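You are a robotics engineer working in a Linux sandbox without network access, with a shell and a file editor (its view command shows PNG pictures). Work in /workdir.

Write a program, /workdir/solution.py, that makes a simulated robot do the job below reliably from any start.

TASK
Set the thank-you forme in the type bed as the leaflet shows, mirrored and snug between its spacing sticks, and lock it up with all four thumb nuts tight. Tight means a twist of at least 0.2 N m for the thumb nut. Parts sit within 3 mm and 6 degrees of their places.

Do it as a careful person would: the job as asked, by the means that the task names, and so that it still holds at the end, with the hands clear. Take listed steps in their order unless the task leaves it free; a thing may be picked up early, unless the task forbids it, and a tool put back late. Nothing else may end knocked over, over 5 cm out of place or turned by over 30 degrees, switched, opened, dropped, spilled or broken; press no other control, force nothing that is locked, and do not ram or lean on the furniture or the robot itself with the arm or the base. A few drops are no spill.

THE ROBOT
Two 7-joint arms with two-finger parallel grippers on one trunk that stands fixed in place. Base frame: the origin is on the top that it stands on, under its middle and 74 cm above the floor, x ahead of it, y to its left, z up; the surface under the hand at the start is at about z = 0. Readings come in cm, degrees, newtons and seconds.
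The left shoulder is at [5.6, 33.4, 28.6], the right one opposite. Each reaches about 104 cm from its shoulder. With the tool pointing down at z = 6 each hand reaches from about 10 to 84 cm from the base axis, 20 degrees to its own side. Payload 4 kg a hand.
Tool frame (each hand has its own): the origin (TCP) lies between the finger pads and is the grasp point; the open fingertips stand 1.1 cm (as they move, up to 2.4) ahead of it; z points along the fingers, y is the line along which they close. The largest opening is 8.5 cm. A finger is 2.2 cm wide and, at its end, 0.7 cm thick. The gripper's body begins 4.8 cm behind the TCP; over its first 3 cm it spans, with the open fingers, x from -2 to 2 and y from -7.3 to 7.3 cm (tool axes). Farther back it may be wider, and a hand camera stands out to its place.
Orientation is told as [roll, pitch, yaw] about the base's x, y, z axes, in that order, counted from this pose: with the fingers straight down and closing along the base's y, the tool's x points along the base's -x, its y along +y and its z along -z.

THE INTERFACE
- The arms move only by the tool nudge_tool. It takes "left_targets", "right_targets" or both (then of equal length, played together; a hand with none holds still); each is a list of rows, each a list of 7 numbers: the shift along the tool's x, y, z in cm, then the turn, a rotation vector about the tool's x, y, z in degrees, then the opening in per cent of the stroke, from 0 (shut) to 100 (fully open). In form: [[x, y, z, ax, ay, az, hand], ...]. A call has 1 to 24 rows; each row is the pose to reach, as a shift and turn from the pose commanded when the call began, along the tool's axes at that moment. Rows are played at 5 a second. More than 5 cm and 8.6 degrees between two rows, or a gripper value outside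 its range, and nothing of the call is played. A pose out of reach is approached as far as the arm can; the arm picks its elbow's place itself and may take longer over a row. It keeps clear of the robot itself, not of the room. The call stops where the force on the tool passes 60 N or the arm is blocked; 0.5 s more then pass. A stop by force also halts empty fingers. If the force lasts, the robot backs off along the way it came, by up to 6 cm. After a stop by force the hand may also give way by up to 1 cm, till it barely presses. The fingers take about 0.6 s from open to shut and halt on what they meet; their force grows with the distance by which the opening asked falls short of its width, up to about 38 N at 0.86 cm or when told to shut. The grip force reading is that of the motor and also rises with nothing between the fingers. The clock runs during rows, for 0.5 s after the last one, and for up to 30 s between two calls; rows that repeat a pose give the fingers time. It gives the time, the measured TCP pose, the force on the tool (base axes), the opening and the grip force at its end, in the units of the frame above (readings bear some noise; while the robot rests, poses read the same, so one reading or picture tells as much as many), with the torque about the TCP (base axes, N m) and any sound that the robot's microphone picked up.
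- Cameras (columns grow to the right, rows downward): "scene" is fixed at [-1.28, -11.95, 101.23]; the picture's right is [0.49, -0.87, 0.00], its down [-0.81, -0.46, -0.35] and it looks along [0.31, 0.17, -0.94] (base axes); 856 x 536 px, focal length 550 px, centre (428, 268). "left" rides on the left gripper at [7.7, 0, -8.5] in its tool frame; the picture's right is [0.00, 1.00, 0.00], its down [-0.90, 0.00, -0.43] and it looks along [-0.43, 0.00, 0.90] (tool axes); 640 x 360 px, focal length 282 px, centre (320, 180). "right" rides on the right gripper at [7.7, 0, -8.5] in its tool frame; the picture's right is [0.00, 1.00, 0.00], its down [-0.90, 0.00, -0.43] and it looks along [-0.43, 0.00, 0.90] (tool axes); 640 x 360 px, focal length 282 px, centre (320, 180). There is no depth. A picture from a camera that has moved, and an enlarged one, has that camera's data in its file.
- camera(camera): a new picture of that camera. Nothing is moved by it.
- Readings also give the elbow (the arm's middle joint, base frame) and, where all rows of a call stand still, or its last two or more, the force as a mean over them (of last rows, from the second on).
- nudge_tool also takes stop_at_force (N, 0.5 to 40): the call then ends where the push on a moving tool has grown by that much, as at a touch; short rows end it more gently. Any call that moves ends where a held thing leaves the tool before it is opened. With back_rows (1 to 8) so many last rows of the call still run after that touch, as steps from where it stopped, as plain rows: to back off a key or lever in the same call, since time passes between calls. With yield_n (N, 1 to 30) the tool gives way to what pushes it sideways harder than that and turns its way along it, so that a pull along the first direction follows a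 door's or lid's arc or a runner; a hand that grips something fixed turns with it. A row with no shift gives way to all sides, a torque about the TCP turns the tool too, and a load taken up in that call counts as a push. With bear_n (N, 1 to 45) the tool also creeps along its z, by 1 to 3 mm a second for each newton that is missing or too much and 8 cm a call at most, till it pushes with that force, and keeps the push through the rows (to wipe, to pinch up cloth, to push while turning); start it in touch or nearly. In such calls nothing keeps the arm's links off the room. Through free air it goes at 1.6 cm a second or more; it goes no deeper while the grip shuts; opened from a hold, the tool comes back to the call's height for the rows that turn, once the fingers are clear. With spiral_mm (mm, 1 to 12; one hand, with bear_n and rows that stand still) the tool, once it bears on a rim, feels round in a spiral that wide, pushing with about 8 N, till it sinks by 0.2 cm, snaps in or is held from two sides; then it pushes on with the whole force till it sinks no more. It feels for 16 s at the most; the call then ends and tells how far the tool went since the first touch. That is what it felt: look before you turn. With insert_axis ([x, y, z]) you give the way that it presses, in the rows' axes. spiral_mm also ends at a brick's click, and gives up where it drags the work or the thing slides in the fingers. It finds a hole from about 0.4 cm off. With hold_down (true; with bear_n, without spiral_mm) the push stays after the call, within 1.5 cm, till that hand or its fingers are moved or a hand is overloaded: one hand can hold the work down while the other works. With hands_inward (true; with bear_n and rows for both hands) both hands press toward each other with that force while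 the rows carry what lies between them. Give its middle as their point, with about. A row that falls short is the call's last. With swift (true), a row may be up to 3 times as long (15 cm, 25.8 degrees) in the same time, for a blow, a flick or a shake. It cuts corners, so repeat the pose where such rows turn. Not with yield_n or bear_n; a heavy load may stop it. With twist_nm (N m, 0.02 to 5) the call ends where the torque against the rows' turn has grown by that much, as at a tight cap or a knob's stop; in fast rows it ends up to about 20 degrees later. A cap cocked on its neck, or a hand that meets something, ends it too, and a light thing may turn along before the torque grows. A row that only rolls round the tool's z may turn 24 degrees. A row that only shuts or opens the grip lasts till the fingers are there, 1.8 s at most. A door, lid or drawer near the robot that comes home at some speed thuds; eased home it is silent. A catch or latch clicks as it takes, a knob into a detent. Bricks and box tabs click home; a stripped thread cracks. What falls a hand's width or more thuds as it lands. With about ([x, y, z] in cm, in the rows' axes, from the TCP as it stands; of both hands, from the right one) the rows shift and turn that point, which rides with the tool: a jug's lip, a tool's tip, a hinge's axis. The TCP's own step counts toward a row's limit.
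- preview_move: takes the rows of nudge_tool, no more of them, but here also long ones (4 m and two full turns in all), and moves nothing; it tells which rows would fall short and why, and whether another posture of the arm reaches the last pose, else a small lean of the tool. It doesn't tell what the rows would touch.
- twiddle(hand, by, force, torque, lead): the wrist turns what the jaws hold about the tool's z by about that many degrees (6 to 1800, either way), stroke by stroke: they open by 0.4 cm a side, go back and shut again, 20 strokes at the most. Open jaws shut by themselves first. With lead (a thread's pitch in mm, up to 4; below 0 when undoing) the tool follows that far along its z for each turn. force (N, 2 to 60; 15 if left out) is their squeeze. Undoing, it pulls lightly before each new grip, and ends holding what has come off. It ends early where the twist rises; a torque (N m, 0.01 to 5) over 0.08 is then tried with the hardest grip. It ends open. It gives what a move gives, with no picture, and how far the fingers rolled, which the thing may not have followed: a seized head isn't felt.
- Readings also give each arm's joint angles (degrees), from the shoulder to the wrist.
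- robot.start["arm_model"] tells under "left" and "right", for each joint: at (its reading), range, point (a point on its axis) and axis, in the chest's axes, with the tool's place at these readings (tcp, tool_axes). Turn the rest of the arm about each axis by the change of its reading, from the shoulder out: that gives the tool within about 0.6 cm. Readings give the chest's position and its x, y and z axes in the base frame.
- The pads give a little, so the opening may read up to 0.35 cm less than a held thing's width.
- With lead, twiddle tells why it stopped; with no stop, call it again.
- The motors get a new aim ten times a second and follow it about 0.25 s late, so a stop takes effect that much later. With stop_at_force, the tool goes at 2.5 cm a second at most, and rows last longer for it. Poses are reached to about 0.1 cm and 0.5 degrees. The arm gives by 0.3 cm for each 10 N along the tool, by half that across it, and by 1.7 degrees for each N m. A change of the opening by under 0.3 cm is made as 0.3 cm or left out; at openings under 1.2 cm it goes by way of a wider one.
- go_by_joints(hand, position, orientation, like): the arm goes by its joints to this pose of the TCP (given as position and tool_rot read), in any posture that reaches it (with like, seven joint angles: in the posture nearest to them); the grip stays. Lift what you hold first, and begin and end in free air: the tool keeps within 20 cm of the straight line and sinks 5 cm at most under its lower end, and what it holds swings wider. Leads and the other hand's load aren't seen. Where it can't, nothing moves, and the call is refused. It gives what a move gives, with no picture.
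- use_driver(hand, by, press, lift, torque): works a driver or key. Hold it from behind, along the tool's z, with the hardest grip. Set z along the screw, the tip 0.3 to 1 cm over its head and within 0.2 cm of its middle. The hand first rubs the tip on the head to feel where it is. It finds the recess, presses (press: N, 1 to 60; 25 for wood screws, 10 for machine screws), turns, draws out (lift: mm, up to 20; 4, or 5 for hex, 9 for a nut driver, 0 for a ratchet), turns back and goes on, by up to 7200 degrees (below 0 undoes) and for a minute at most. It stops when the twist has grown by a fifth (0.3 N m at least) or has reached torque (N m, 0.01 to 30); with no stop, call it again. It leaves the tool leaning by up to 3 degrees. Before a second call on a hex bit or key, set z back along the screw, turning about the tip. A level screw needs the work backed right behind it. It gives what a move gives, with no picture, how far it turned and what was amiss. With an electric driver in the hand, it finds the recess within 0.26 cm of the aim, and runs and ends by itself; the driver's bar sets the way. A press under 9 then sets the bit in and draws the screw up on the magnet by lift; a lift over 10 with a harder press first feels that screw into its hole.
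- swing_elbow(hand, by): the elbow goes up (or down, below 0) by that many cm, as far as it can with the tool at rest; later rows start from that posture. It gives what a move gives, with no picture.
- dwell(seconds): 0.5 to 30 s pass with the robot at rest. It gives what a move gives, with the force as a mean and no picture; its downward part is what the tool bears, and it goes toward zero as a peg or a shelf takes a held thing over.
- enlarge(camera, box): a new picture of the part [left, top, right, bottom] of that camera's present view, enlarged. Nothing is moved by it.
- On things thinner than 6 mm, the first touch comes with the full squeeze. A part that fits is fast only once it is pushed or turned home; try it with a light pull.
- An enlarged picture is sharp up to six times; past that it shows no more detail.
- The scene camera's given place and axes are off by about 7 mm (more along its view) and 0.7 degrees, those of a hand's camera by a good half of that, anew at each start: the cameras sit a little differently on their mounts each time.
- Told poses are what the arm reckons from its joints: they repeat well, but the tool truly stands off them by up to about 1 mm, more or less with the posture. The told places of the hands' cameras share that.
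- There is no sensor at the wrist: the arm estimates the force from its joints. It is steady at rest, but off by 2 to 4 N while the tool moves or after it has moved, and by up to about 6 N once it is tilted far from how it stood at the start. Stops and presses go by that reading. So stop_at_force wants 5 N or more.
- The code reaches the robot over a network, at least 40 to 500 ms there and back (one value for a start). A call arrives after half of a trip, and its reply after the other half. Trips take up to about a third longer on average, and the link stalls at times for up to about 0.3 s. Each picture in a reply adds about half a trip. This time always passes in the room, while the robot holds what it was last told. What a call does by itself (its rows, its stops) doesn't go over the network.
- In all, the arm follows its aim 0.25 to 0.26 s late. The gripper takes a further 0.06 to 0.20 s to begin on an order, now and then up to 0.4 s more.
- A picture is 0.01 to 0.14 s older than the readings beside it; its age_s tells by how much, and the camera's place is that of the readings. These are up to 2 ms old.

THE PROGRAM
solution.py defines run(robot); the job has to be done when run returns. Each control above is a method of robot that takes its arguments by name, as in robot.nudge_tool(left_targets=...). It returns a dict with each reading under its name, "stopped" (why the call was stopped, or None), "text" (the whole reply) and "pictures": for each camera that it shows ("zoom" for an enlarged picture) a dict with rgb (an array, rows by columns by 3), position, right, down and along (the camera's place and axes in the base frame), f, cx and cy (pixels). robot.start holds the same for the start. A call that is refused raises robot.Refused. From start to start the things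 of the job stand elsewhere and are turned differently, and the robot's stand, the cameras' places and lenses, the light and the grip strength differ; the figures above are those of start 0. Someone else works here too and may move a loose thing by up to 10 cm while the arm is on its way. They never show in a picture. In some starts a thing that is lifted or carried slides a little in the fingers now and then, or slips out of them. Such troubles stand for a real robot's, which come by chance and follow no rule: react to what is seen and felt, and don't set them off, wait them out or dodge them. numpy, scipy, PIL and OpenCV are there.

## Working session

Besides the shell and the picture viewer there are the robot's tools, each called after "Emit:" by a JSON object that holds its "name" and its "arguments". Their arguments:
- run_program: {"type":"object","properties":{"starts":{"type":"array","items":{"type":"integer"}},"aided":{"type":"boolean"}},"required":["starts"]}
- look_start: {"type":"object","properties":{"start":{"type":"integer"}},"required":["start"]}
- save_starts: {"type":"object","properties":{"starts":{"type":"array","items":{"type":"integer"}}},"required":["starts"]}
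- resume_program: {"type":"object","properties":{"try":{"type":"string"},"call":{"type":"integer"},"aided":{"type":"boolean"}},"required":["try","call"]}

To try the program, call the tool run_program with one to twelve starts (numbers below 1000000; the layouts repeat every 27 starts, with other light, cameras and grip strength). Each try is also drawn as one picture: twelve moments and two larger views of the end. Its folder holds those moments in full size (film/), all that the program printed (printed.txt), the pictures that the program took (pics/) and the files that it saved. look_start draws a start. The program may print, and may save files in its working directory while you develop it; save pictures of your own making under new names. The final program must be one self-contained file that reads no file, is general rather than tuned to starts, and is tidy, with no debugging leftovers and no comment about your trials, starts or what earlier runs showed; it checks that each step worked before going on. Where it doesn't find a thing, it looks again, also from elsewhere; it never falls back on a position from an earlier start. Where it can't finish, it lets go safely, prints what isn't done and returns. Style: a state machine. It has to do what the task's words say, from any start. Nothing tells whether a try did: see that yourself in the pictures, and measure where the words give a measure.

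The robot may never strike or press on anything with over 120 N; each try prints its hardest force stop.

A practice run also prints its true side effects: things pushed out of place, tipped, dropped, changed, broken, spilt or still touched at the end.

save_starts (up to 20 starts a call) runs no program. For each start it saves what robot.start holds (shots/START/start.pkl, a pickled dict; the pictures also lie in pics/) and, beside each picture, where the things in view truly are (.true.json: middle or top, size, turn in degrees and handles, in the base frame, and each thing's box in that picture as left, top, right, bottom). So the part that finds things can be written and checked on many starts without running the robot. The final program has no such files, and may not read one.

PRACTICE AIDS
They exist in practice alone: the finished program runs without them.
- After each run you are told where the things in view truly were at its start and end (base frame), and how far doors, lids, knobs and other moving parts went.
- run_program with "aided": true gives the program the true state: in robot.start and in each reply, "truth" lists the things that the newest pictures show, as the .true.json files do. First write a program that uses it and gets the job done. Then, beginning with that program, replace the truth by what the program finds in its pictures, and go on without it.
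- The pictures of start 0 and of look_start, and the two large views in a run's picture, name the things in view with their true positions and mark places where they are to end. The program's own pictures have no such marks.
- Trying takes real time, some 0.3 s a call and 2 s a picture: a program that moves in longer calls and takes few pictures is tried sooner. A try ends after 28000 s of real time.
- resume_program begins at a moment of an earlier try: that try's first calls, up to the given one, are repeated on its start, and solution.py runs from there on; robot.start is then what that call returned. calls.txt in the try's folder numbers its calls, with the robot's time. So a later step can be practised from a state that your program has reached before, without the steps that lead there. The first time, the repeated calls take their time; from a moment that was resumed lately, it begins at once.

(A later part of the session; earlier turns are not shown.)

Emit:
{"name": "run_program", "arguments": {"starts": [22,236,237,238,239,240,241,242,230,232,234,244]}}

```text
start 22: the program ran to its end; ended at 2017 s after 685 calls; force stops 0; side effects: none; picture: runs/045_start22/film.png
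truly, at the start (base frame, cm): spacing stick middle [16.9, 16.1, 0.7], turned -142.0 degrees; letter t type middle [68.0, 36.1, 1.7], turned -139.0 degrees; letter h type middle [81.6, 38.7, 1.7], turned 41.0 degrees; letter a type middle [58.8, 37.3, 1.7], turned -136.0 degrees; letter n type middle [67.8, 45.3, 1.7], turned -139.0 degrees; letter k type middle [68.1, 26.8, 1.7], turned 39.0 degrees; spacing stick middle [18.7, 5.9, 0.7], turned -142.0 degrees; heart ornament middle [77.0, 44.0, 1.7], turned -143.0 degrees; letter y type middle [77.1, 34.8, 1.7], turned -139.0 degrees; letter o type middle [63.3, 41.3, 1.7], turned -137.0 degrees; letter u type middle [63.5, 32.1, 1.7], turned 41.0 degrees; heart ornament middle [72.3, 49.2, 1.7], turned 45.0 degrees; spacing stick middle [26.2, 4.2, 0.7], turned -135.0 degrees; lock bar middle [20.3, 33.5, 0.7], turned -85.0 degrees; lock bar middle [33.3, -7.0, 0.7], turned -118.0 degrees; thumb nut middle [13.7, -7.4, 0.8], turned -120.0 degrees
truly, at the end (base frame, cm): spacing stick middle [42.3, 18.4, 1.7], turned -135.0 degrees; letter t type middle [43.4, 9.8, 2.2], turned -135.0 degrees; letter h type middle [45.2, 11.6, 2.2], turned -135.0 degrees; letter a type middle [47.1, 13.5, 2.2], turned -135.0 degrees; letter n type middle [48.9, 15.3, 2.2], turned -135.0 degrees; letter k type middle [50.8, 17.2, 2.2], turned -135.0 degrees; spacing stick middle [45.5, 15.2, 1.7], turned -135.0 degrees; heart ornament middle [40.0, 12.9, 2.2], turned -135.0 degrees; letter y type middle [41.8, 14.8, 2.2], turned -135.0 degrees; letter o type middle [43.7, 16.6, 2.2], turned -135.0 degrees; letter u type middle [45.7, 18.6, 2.2], turned -135.0 degrees; heart ornament middle [47.6, 20.6, 2.2], turned -135.0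 degrees; spacing stick middle [48.8, 11.9, 1.7], turned 45.0 degrees; lock bar middle [51.9, 21.7, 1.7], turned 135.0 degrees; lock bar middle [39.9, 20.7, 1.7], turned -135.0 degrees; thumb nut middle [36.8, 19.3, 3.1], turned 15.0 degrees
The forme is set and locked up.

start 236: the program ran to its end; ended at 2423 s after 807 calls; force stops 0; side effects: none; picture: runs/045_start236/film.png
truly, at the start (base frame, cm): spacing stick middle [16.1, -24.3, 0.7], turned -91.0 degrees; letter t type middle [29.6, 27.5, 1.7], turned -110.0 degrees; letter h type middle [40.4, 36.3, 1.7], turned 70.0 degrees; letter a type middle [20.9, 24.4, 1.7], turned -107.0 degrees; letter n type middle [25.1, 35.6, 1.7], turned -110.0 degrees; letter k type middle [34.1, 19.5, 1.7], turned 68.0 degrees; spacing stick middle [19.8, -9.6, 0.7], turned -79.0 degrees; heart ornament middle [33.8, 38.8, 1.7], turned -114.0 degrees; letter y type middle [38.3, 30.7, 1.7], turned -110.0 degrees; letter o type middle [23.0, 30.0, 1.7], turned -108.0 degrees; letter u type middle [27.5, 21.9, 1.7], turned 70.0 degrees; heart ornament middle [27.2, 41.2, 1.7], turned 74.0 degrees; spacing stick middle [27.5, -25.0, 0.7], turned -112.0 degrees; lock bar middle [39.7, -22.3, 0.7], turned 166.0 degrees; lock bar middle [46.6, -46.3, 0.7], turned 136.0 degrees; thumb nut middle [8.8, -25.5, 0.8], turned -117.0 degrees
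truly, at the end (base frame, cm): spacing stick middle [31.8, -2.1, 1.7], turned -90.0 degrees; letter h type middle [38.7, -4.9, 2.2], turned -90.0 degrees; letter a type middle [38.7, -2.1, 2.2], turned -90.0 degrees; letter n type middle [38.7, 0.5, 2.2], turned -90.0 degrees; letter k type middle [38.8, 3.0, 2.2], turned -90.0 degrees; spacing stick middle [41.0, -2.1, 1.7], turned -90.0 degrees; letter y type middle [34.1, -4.9, 2.2], turned -90.0 degrees; letter o type middle [34.1, -2.3, 2.2], turned -90.0 degrees; letter u type middle [34.1, 0.6, 2.2], turned -90.0 degrees; heart ornament middle [34.2, 3.3, 2.2], turned -90.0 degrees; spacing stick middle [36.4, -2.1, 1.7], turned -90.0 degrees; lock bar middle [36.4, 7.0, 1.7], turned -180.0 degrees; lock bar middle [28.6, -2.1, 1.7], turned -90.0 degrees; thumb nut middle [33.2, 8.2, 3.1], turned -77.0 degrees; thumb nut middle [27.4, 1.1, 3.1], turned -131.0 degrees; thumb nut middle [39.6, 8.2, 3.1], turned -79.0 degrees
The forme is set and locked up.

start 237: the program ran to its end; ended at 2375 s after 778 calls; force stops 0; side effects: none; picture: runs/045_start237/film.png
truly, at the start (base frame, cm): spacing stick middle [15.0, 27.5, 0.7], turned -164.0 degrees; letter t type middle [67.4, 40.5, 1.7], turned -136.0 degrees; letter h type middle [80.9, 43.8, 1.7], turned 44.0 degrees; letter a type middle [58.2, 41.4, 1.7], turned -133.0 degrees; letter n type middle [66.8, 49.7, 1.7], turned -136.0 degrees; letter k type middle [67.9, 31.3, 1.7], turned 42.0 degrees; spacing stick middle [19.0, 14.5, 0.7], turned -118.0 degrees; heart ornament middle [76.0, 48.9, 1.7], turned -140.0 degrees; letter y type middle [76.5, 39.7, 1.7], turned -136.0 degrees; letter o type middle [62.5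, 45.5, 1.7], turned -134.0 degrees; letter u type middle [63.1, 36.3, 1.7], turned 44.0 degrees; heart ornament middle [71.1, 53.9, 1.7], turned 48.0 degrees; spacing stick middle [27.0, 7.6, 0.7], turned -127.0 degrees; lock bar middle [40.3, 8.4, 0.7], turned -47.0 degrees; lock bar middle [34.1, 41.4, 0.7], turned 54.0 degrees; thumb nut middle [10.7, 3.0, 0.8], turned -142.0 degrees
truly, at the end (base frame, cm): spacing stick middle [42.3, 25.5, 1.7], turned -135.0 degrees; letter t type middle [43.3, 16.8, 2.2], turned -135.0 degrees; letter h type middle [45.1, 18.6, 2.2], turned -135.0 degrees; letter a type middle [47.1, 20.6, 2.2], turned -135.0 degrees; letter n type middle [48.9, 22.4, 2.2], turned -135.0 degrees; letter k type middle [50.8, 24.2, 2.2], turned -135.0 degrees; spacing stick middle [45.5, 22.2, 1.7], turned -135.0 degrees; heart ornament middle [47.7, 27.6, 2.2], turned -135.0 degrees; letter y type middle [41.8, 21.8, 2.2], turned -135.0 degrees; letter o type middle [43.7, 23.7, 2.2], turned -135.0 degrees; letter u type middle [45.7, 25.7, 2.2], turned -135.0 degrees; heart ornament middle [40.0, 20.0, 2.2], turned -135.0 degrees; spacing stick middle [48.8, 19.0, 1.7], turned 45.0 degrees; lock bar middle [40.0, 27.8, 1.7], turned -135.0 degrees; lock bar middle [51.9, 28.7, 1.7], turned 135.0 degrees; thumb nut middle [36.8, 26.4, 3.1], turned 166.0 degrees
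carry: the part has slipped out of the fingers
The forme is set and locked up.

start 238: the program ran to its end; ended at 1845 s after 728 calls; force stops 0; side effects: none; picture: runs/045_start238/film.png
truly, at the start (base frame, cm): spacing stick middle [16.9, 16.1, 0.7], turned -142.0 degrees; letter t type middle [68.0, 36.1, 1.7], turned -139.0 degrees; letter h type middle [81.6, 38.7, 1.7], turned 41.0 degrees; letter a type middle [58.8, 37.3, 1.7], turned -136.0 degrees; letter n type middle [67.8, 45.3, 1.7], turned -139.0 degrees; letter k type middle [68.1, 26.8, 1.7], turned 39.0 degrees; spacing stick middle [18.7, 5.9, 0.7], turned -142.0 degrees; heart ornament middle [77.0, 44.0, 1.7], turned -143.0 degrees; letter y type middle [77.1, 34.8, 1.7], turned -139.0 degrees; letter o type middle [63.3, 41.3, 1.7], turned -137.0 degrees; letter u type middle [63.5, 32.1, 1.7], turned 41.0 degrees; heart ornament middle [72.3, 49.2, 1.7], turned 45.0 degrees; spacing stick middle [26.2, 4.2, 0.7], turned -135.0 degrees; lock bar middle [20.3, 33.5, 0.7], turned -85.0 degrees; lock bar middle [33.3, -7.0, 0.7], turned -118.0 degrees; thumb nut middle [13.7, -7.4, 0.8], turned -120.0 degrees
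truly, at the end (base frame, cm): spacing stick middle [42.3, 18.4, 1.7], turned -135.0 degrees; letter t type middle [43.4, 9.7, 2.2], turned -135.0 degrees; letter h type middle [45.2, 11.5, 2.2], turned -135.0 degrees; letter a type middle [47.1, 13.5, 2.2], turned -135.0 degrees; letter n type middle [48.9, 15.3, 2.2], turned -135.0 degrees; letter k type middle [50.8, 17.1, 2.2], turned -135.0 degrees; spacing stick middle [45.5, 15.1, 1.7], turned -135.0 degrees; heart ornament middle [40.0, 12.9, 2.2], turned -135.0 degrees; letter y type middle [41.8, 14.7, 2.2], turned -135.0 degrees; letter o type middle [43.7, 16.6, 2.2], turned -135.0 degrees; letter u type middle [45.7, 18.6, 2.2], turned -135.0 degrees; heart ornament middle [47.6, 20.5, 2.2], turned -135.0 degrees; spacing stick middle [48.8, 11.9, 1.7], turned 45.0 degrees; lock bar middle [51.9, 21.7, 1.7], turned 135.0 degrees; lock bar middle [40.0, 20.7, 1.7], turned -135.0 degrees; thumb nut middle [36.8, 19.3, 3.1], turned -86.0 degrees
carry: the part has slipped out of the fingers
carry: the part has slipped out of the fingers
The forme is set and locked up.

start 239: the program ran to its end; ended at 3852 s after 1792 calls; force stops 0; side effects: none; picture: runs/045_start239/film.png
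truly, at the start (base frame, cm): spacing stick middle [21.7, -16.2, 0.7], turned -62.0 degrees; letter t type middle [33.6, 30.6, 1.7], turned -89.0 degrees; letter h type middle [40.5, 42.7, 1.7], turned 91.0 degrees; letter a type middle [26.7, 24.5, 1.7], turned -86.0 degrees; letter n type middle [26.6, 36.5, 1.7], turned -89.0 degrees; letter k type middle [40.7, 24.7, 1.7], turned 89.0 degrees; spacing stick middle [28.2, -14.5, 0.7], turned -83.0 degrees; heart ornament middle [33.5, 42.6, 1.7], turned -93.0 degrees; letter y type middle [40.6, 36.7, 1.7], turned -89.0 degrees; letter o type middle [26.6, 30.5, 1.7], turned -87.0 degrees; letter u type middle [33.7, 24.6, 1.7], turned 91.0 degrees; heart ornament middle [26.5, 42.5, 1.7], turned 95.0 degrees; spacing stick middle [36.4, -22.6, 0.7], turned -90.0 degrees; lock bar middle [45.3, -20.5, 0.7], turned 69.0 degrees; lock bar middle [25.5, -39.0, 0.7], turned -159.0 degrees; thumb nut middle [22.8, -31.1, 0.8], turned -66.0 degrees
truly, at the end (base frame, cm): spacing stick middle [38.3, 2.8, 1.7], turned -100.0 degrees; letter t type middle [44.2, -3.7, 2.2], turned -100.0 degrees; letter h type middle [44.6, -1.2, 2.2], turned -100.0 degrees; letter k type middle [46.0, 6.7, 2.2], turned -100.0 degrees; heart ornament middle [39.6, -3.0, 2.2], turned -100.0 degrees; letter y type middle [40.1, -0.5, 2.2], turned -100.0 degrees; letter o type middle [40.5, 2.1, 2.2], turned -100.0 degrees; letter u type middle [41.0, 4.9, 2.2], turned -100.0 degrees; heart ornament middle [41.5, 7.6, 2.2], turned -100.0 degrees; spacing stick middle [42.8, 2.0, 1.7], turned -100.0 degrees; lock bar middle [44.5, 10.9, 1.7], turned 170.0 degrees; lock bar middle [35.1, 3.3, 1.7], turned -101.0 degrees; thumb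 nut middle [34.6, 6.7, 3.1], turned -87.0 degrees; thumb nut middle [33.4, 0.4, 3.1], turned 100.0 degrees; letter e type middle [33.6, 36.6, 1.7], turned -89.0 degrees; type case middle [33.6, 33.6, 0.7], turned -89.0 degrees
approach: the arm fell short
Not done: K in line 1.

start 240: the program ran to its end; ended at 2132 s after 764 calls; force stops 0; side effects: none; picture: runs/045_start240/film.png
truly, at the start (base frame, cm): spacing stick middle [20.6, 28.4, 0.7], turned -112.0 degrees; letter t type middle [62.0, 40.7, 1.7], turned -167.0 degrees; letter h type middle [75.3, 36.5, 1.7], turned 13.0 degrees; letter a type middle [54.6, 46.2, 1.7], turned -164.0 degrees; letter n type middle [66.3, 48.8, 1.7], turned -167.0 degrees; letter k type middle [57.7, 32.5, 1.7], turned 11.0 degrees; spacing stick middle [20.1, 9.0, 0.7], turned -125.0 degrees; heart ornament middle [73.7, 43.3, 1.7], turned -171.0 degrees; letter y type middle [69.4, 35.2, 1.7], turned -167.0 degrees; letter o type middle [60.5, 47.5, 1.7], turned -165.0 degrees; letter u type middle [56.2, 39.3, 1.7], turned 13.0 degrees; heart ornament middle [72.2, 50.2, 1.7], turned 17.0 degrees; spacing stick middle [25.5, 7.8, 0.7], turned -138.0 degrees; lock bar middle [19.7, -19.1, 0.7], turned 117.0 degrees; lock bar middle [35.3, -8.4, 0.7], turned 108.0 degrees; thumb nut middle [8.8, 5.8, 0.8], turned -139.0 degrees
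truly, at the end (base frame, cm): spacing stick middle [42.2, 18.4, 1.7], turned -135.0 degrees; letter t type middle [43.3, 9.7, 2.2], turned -135.0 degrees; letter h type middle [45.1, 11.6, 2.2], turned -135.0 degrees; letter a type middle [47.1, 13.5, 2.2], turned -135.0 degrees; letter n type middle [48.9, 15.4, 2.2], turned -135.0 degrees; letter k type middle [50.8, 17.2, 2.2], turned -135.0 degrees; spacing stick middle [45.5, 15.2, 1.7], turned 45.0 degrees; heart ornament middle [40.0, 13.0, 2.2], turned -135.0 degrees; letter y type middle [41.8, 14.8, 2.2], turned -135.0 degrees; letter o type middle [43.7, 16.6, 2.2], turned -135.0 degrees; letter u type middle [45.7, 18.6, 2.2], turned -135.0 degrees; heart ornament middle [47.6, 20.6, 2.2], turned -135.0 degrees; spacing stick middle [48.7, 11.9, 1.7], turned 45.0 degrees; lock bar middle [40.0, 20.7, 1.7], turned -135.0 degrees; lock bar middle [51.9, 21.6, 1.7], turned 135.0 degrees; thumb nut middle [41.4, 23.8, 3.1], turned -157.0 degrees
carry: the part has slipped out of the fingers
carry: the part has slipped out of the fingers
The forme is set and locked up.

start 241: the program ran to its end; ended at 2199 s after 744 calls; force stops 0; side effects: none; picture: runs/045_start241/film.png
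truly, at the start (base frame, cm): spacing stick middle [24.3, -25.0, 0.7], turned -92.0 degrees; letter t type middle [36.0, 20.0, 1.7], turned -75.0 degrees; letter h type middle [39.7, 33.4, 1.7], turned 105.0 degrees; letter a type middle [30.8, 12.4, 1.7], turned -72.0 degrees; letter n type middle [27.7, 24.0, 1.7], turned -75.0 degrees; letter k type middle [44.4, 16.0, 1.7], turned 103.0 degrees; spacing stick middle [29.2, -25.0, 0.7], turned -107.0 degrees; heart ornament middle [32.9, 31.6, 1.7], turned -79.0 degrees; letter y type middle [41.3, 27.6, 1.7], turned -75.0 degrees; letter o type middle [29.3, 18.2, 1.7], turned -73.0 degrees; letter u type middle [37.6, 14.2, 1.7], turned 105.0 degrees; heart ornament middle [26.2, 29.8, 1.7], turned 109.0 degrees; spacing stick middle [37.0, -25.9, 0.7], turned -86.0 degrees; lock bar middle [45.5, -24.2, 0.7], turned -3.0 degrees; lock bar middle [52.9, -52.0, 0.7], turned -61.0 degrees; thumb nut middle [24.1, -40.5, 0.8], turned -87.0 degrees
truly, at the end (base frame, cm): spacing stick middle [36.8, -7.1, 1.7], turned -90.0 degrees; letter t type middle [43.7, -12.4, 2.2], turned -90.0 degrees; letter h type middle [43.7, -9.9, 2.2], turned -90.0 degrees; letter a type middle [43.7, -7.1, 2.2], turned -90.0 degrees; letter n type middle [43.7, -4.5, 2.2], turned -90.0 degrees; letter k type middle [43.7, -2.0, 2.2], turned -90.0 degrees; spacing stick middle [41.4, -7.1, 1.7], turned -90.0 degrees; heart ornament middle [39.1, -1.8, 2.2], turned -90.0 degrees; letter y type middle [39.1, -10.0, 2.2], turned -90.0 degrees; letter o type middle [39.1, -7.3, 2.2], turned -90.0 degrees; letter u type middle [39.1, -4.5, 2.2], turned -90.0 degrees; heart ornament middle [39.1, -12.5, 2.2], turned -90.0 degrees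; spacing stick middle [46.0, -7.1, 1.7], turned -90.0 degrees; lock bar middle [41.4, 2.0, 1.7], turned 180.0 degrees; lock bar middle [33.6, -7.0, 1.7], turned -90.0 degrees; thumb nut middle [32.4, -3.9, 3.1], turned -18.0 degrees
The forme is set and locked up.

start 242: the program ran to its end; ended at 2266 s after 725 calls; force stops 0; side effects: none; picture: runs/045_start242/film.png
truly, at the start (base frame, cm): spacing stick middle [23.2, 21.6, 0.7], turned -111.0 degrees; letter t type middle [61.4, 38.5, 1.7], turned -136.0 degrees; letter h type middle [74.9, 41.7, 1.7], turned 44.0 degrees; letter a type middle [52.2, 39.4, 1.7], turned -133.0 degrees; letter n type middle [60.9, 47.7, 1.7], turned -136.0 degrees; letter k type middle [61.9, 29.3, 1.7], turned 42.0 degrees; spacing stick middle [21.0, 9.1, 0.7], turned -152.0 degrees; heart ornament middle [70.1, 46.8, 1.7], turned -140.0 degrees; letter y type middle [70.5, 37.6, 1.7], turned -136.0 degrees; letter o type middle [56.5, 43.6, 1.7], turned -134.0 degrees; letter u type middle [57.0, 34.4, 1.7], turned 44.0 degrees; heart ornament middle [65.2, 51.8, 1.7], turned 48.0 degrees; spacing stick middle [25.5, 3.5, 0.7], turned -134.0 degrees; lock bar middle [17.7, -20.7, 0.7], turned -100.0 degrees; lock bar middle [33.2, -0.8, 0.7], turned -97.0 degrees; thumb nut middle [10.5, 17.3, 0.8], turned -150.0 degrees
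truly, at the end (base frame, cm): spacing stick middle [45.5, 15.2, 1.7], turned -135.0 degrees; letter t type middle [43.3, 9.8, 2.2], turned -135.0 degrees; letter h type middle [45.1, 11.6, 2.2], turned -135.0 degrees; letter a type middle [47.1, 13.5, 2.2], turned -135.0 degrees; letter n type middle [48.9, 15.4, 2.2], turned -135.0 degrees; letter k type middle [50.8, 17.2, 2.2], turned -135.0 degrees; spacing stick middle [42.2, 18.4, 1.7], turned -135.0 degrees; heart ornament middle [40.0, 13.0, 2.2], turned -135.0 degrees; letter y type middle [41.8, 14.8, 2.2], turned -135.0 degrees; letter o type middle [43.7, 16.6, 2.2], turned -135.0 degrees; letter u type middle [45.7, 18.6, 2.2], turned -135.0 degrees; heart ornament middle [47.6, 20.5, 2.2], turned -135.0 degrees; spacing stick middle [48.8, 11.9, 1.7], turned 45.0 degrees; lock bar middle [40.0, 20.7, 1.7], turned -135.0 degrees; lock bar middle [51.9, 21.6, 1.7], turned 135.0 degrees; thumb nut middle [50.5, 24.7, 3.1], turned -128.0 degrees
The forme is set and locked up.

start 230: the program ran to its end; ended at 2455 s after 708 calls; force stops 0; side effects: none; picture: runs/045_start230/film.png
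truly, at the start (base frame, cm): spacing stick middle [16.3, 29.1, 0.7], turned -158.0 degrees; letter t type middle [51.1, 50.4, 1.7], turned -142.0 degrees; letter h type middle [64.9, 52.2, 1.7], turned 38.0 degrees; letter a type middle [42.1, 52.2, 1.7], turned -139.0 degrees; letter n type middle [51.6, 59.6, 1.7], turned -142.0 degrees; letter k type middle [50.7, 41.1, 1.7], turned 36.0 degrees; spacing stick middle [17.2, 19.6, 0.7], turned -125.0 degrees; heart ornament middle [60.6, 57.7, 1.7], turned -146.0 degrees; letter y type middle [60.1, 48.5, 1.7], turned -142.0 degrees; letter o type middle [46.8, 55.9, 1.7], turned -140.0 degrees; letter u type middle [46.4, 46.7, 1.7], turned 38.0 degrees; heart ornament middle [56.3, 63.2, 1.7], turned 42.0 degrees; spacing stick middle [21.4, 12.8, 0.7], turned -131.0 degrees; lock bar middle [34.7, 1.8, 0.7], turned 45.0 degrees; lock bar middle [33.2, 36.9, 0.7], turned -65.0 degrees; thumb nut middle [11.5, -7.5, 0.8], turned -130.0 degrees
truly, at the end (base frame, cm): spacing stick middle [38.7, 22.0, 1.7], turned -135.0 degrees; letter t type middle [39.8, 13.3, 2.2], turned -135.0 degrees; letter h type middle [41.6, 15.1, 2.2], turned -135.0 degrees; letter a type middle [43.6, 17.1, 2.2], turned -135.0 degrees; letter n type middle [45.4, 18.9, 2.2], turned -135.0 degrees; letter k type middle [47.2, 20.8, 2.2], turned -135.0 degrees; spacing stick middle [41.9, 18.7, 1.7], turned -135.0 degrees; heart ornament middle [36.5, 16.5, 2.2], turned -135.0 degrees; letter y type middle [38.3, 18.3, 2.2], turned -135.0 degrees; letter o type middle [40.2, 20.2, 2.2], turned -135.0 degrees; letter u type middle [42.2, 22.2, 2.2], turned -135.0 degrees; heart ornament middle [44.1, 24.2, 2.2], turned -135.0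 degrees; spacing stick middle [45.2, 15.5, 1.7], turned -135.0 degrees; lock bar middle [36.4, 24.3, 1.7], turned -135.0 degrees; lock bar middle [48.3, 25.2, 1.7], turned 135.0 degrees; thumb nut middle [33.3, 22.9, 3.1], turned 16.0 degrees
The forme is set and locked up.

start 232: the program ran to its end; ended at 2549 s after 988 calls; force stops 0; side effects: none; picture: runs/045_start232/film.png
truly, at the start (base frame, cm): spacing stick middle [25.4, -13.6, 0.7], turned -72.0 degrees; letter t type middle [37.3, 30.0, 1.7], turned -93.0 degrees; letter h type middle [44.9, 41.6, 1.7], turned 87.0 degrees; letter a type middle [30.1, 24.3, 1.7], turned -90.0 degrees; letter n type middle [30.6, 36.3, 1.7], turned -93.0 degrees; letter k type middle [44.0, 23.7, 1.7], turned 85.0 degrees; spacing stick middle [30.9, -13.3, 0.7], turned -91.0 degrees; heart ornament middle [37.9, 42.0, 1.7], turned -97.0 degrees; letter y type middle [44.6, 35.6, 1.7], turned -93.0 degrees; letter o type middle [30.3, 30.3, 1.7], turned -91.0 degrees; letter u type middle [37.0, 24.0, 1.7], turned 87.0 degrees; heart ornament middle [30.9, 42.3, 1.7], turned 91.0 degrees; spacing stick middle [34.3, -16.6, 0.7], turned -95.0 degrees; lock bar middle [20.6, 1.1, 0.7], turned -166.0 degrees; lock bar middle [44.2, -15.7, 0.7], turned 23.0 degrees; thumb nut middle [18.8, -28.2, 0.8], turned -60.0 degrees
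truly, at the end (base frame, cm): spacing stick middle [36.5, 2.6, 1.7], turned -88.0 degrees; letter h type middle [43.5, 0.0, 2.2], turned -88.0 degrees; letter a type middle [43.4, 2.8, 2.2], turned -88.0 degrees; letter n type middle [43.3, 5.4, 2.2], turned -88.0 degrees; letter k type middle [43.2, 8.0, 2.2], turned -88.0 degrees; spacing stick middle [45.7, 2.9, 1.7], turned -88.0 degrees; heart ornament middle [39.0, -2.7, 2.2], turned -88.0 degrees; letter y type middle [38.9, -0.2, 2.2], turned -88.0 degrees; letter o type middle [38.8, 2.5, 2.2], turned -88.0 degrees; letter u type middle [38.7, 5.3, 2.2], turned -88.0 degrees; heart ornament middle [38.6, 8.1, 2.2], turned -88.0 degrees; spacing stick middle [41.1, 2.7, 1.7], turned -88.0 degrees; lock bar middle [40.7, 11.8, 1.7], turned -178.0 degrees; lock bar middle [33.2, 2.5, 1.7], turned -89.0 degrees; thumb nut middle [31.9, 5.6, 3.1], turned -126.0 degrees; thumb nut middle [32.1, -0.8, 3.1], turned -28.0 degrees
pick: the fingers did not close squarely on the lock bar
carry: the part has slipped out of the fingers
pick: the part has slipped out of the fingers
carry: the part has slipped out of the fingers
carry: the part has slipped out of the fingers
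carry: the part has slipped out of the fingers
carry: the part has slipped out of the fingers
The forme is set and locked up.

start 234: the program ran to its end; ended at 1844 s after 711 calls; force stops 0; side effects: none; picture: runs/045_start234/film.png
truly, at the start (base frame, cm): spacing stick middle [20.5, -17.3, 0.7], turned -60.0 degrees; letter t type middle [38.5, 30.9, 1.7], turned -88.0 degrees; letter h type middle [45.2, 43.1, 1.7], turned 92.0 degrees; letter a type middle [31.7, 24.7, 1.7], turned -85.0 degrees; letter n type middle [31.4, 36.7, 1.7], turned -88.0 degrees; letter k type middle [45.7, 25.1, 1.7], turned 90.0 degrees; spacing stick middle [40.1, -13.8, 0.7], turned -75.0 degrees; heart ornament middle [38.2, 42.9, 1.7], turned -92.0 degrees; letter y type middle [45.4, 37.1, 1.7], turned -88.0 degrees; letter o type middle [31.5, 30.7, 1.7], turned -86.0 degrees; letter u type middle [38.7, 24.9, 1.7], turned 92.0 degrees; heart ornament middle [31.2, 42.7, 1.7], turned 96.0 degrees; spacing stick middle [33.7, -17.0, 0.7], turned -79.0 degrees; lock bar middle [47.3, -16.3, 0.7], turned -82.0 degrees; lock bar middle [38.9, -45.2, 0.7], turned 71.0 degrees; thumb nut middle [18.4, -32.7, 0.8], turned 159.0 degrees
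truly, at the end (base frame, cm): spacing stick middle [36.8, 2.9, 1.7], turned -90.0 degrees; letter t type middle [43.8, -2.4, 2.2], turned -90.0 degrees; letter h type middle [43.8, 0.1, 2.2], turned -90.0 degrees; letter a type middle [43.8, 2.9, 2.2], turned -90.0 degrees; letter n type middle [43.8, 5.5, 2.2], turned -90.0 degrees; letter k type middle [43.8, 8.0, 2.2], turned -90.0 degrees; spacing stick middle [46.1, 2.9, 1.7], turned -90.0 degrees; heart ornament middle [39.2, -2.5, 2.2], turned -90.0 degrees; letter y type middle [39.2, 0.0, 2.2], turned -90.0 degrees; letter o type middle [39.2, 2.7, 2.2], turned -90.0 degrees; letter u type middle [39.2, 5.5, 2.2], turned -90.0 degrees; heart ornament middle [39.2, 8.2, 2.2], turned -90.0 degrees; spacing stick middle [41.5, 2.9, 1.7], turned -90.0 degrees; lock bar middle [41.3, 12.0, 1.7], turned 180.0 degrees; lock bar middle [33.6, 2.9, 1.7], turned -90.0 degrees; thumb nut middle [32.4, -0.3, 3.1], turned 55.0 degrees
The forme is set and locked up.

start 244: the program ran to its end; ended at 2253 s after 778 calls; force stops 0; side effects: none; picture: runs/045_start244/film.png
truly, at the start (base frame, cm): spacing stick middle [13.9, 10.9, 0.7], turned -136.0 degrees; letter t type middle [54.1, 36.9, 1.7], turned -145.0 degrees; letter h type middle [68.0, 38.0, 1.7], turned 35.0 degrees; letter a type middle [45.2, 39.2, 1.7], turned -142.0 degrees; letter n type middle [55.1, 46.0, 1.7], turned -145.0 degrees; letter k type middle [53.2, 27.7, 1.7], turned 33.0 degrees; spacing stick middle [15.3, 8.0, 0.7], turned -135.0 degrees; heart ornament middle [64.0, 43.7, 1.7], turned -149.0 degrees; letter y type middle [63.1, 34.6, 1.7], turned -145.0 degrees; letter o type middle [50.1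, 42.6, 1.7], turned -143.0 degrees; letter u type middle [49.2, 33.4, 1.7], turned 35.0 degrees; heart ornament middle [60.0, 49.5, 1.7], turned 39.0 degrees; spacing stick middle [28.0, -3.5, 0.7], turned 62.0 degrees; lock bar middle [21.6, 27.9, 0.7], turned 100.0 degrees; lock bar middle [8.7, 20.3, 0.7], turned -142.0 degrees; thumb nut middle [2.3, 8.3, 0.8], turned -172.0 degrees
truly, at the end (base frame, cm): spacing stick middle [38.4, 15.2, 1.7], turned -135.0 degrees; letter t type middle [36.3, 9.8, 2.2], turned -135.0 degrees; letter h type middle [38.1, 11.6, 2.2], turned -135.0 degrees; letter a type middle [40.1, 13.5, 2.2], turned -135.0 degrees; letter n type middle [41.9, 15.4, 2.2], turned -135.0 degrees; letter k type middle [43.7, 17.2, 2.2], turned -135.0 degrees; spacing stick middle [41.7, 11.9, 1.7], turned -135.0 degrees; heart ornament middle [33.0, 13.0, 2.2], turned -135.0 degrees; letter y type middle [34.8, 14.8, 2.2], turned -135.0 degrees; letter o type middle [36.7, 16.7, 2.2], turned -135.0 degrees; letter u type middle [38.7, 18.7, 2.2], turned -135.0 degrees; heart ornament middle [40.6, 20.6, 2.2], turned -135.0 degrees; spacing stick middle [35.1, 18.5, 1.7], turned -135.0 degrees; lock bar middle [44.8, 21.7, 1.7], turned 135.0 degrees; lock bar middle [32.9, 20.7, 1.7], turned -135.0 degrees; thumb nut middle [34.3, 23.8, 3.1], turned -119.0 degrees
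carry: the part has slipped out of the fingers
carry: the part has slipped out of the fingers
The forme is set and locked up.
```

```bash
cd /workdir; cp solution.py dev/final_v2.py; ls runs/045_start239; cat runs/045_start239/printed.txt; wc -l runs/045_start239/calls.txt; head -5 runs/045_start239/calls.txt | cut -c1-300; ls runs/045_start239/pics | wc -l
```

```text
calls.txt
film
film.png
pics
printed.txt
solution.py
approach: the arm fell short
Not done: K in line 1.
1792 runs/045_start239/calls.txt
1 0.1 s camera
2 0.5 s camera
3 5.2 s nudge_tool
4 8.2 s nudge_tool
5 11.4 s nudge_tool
1998
```

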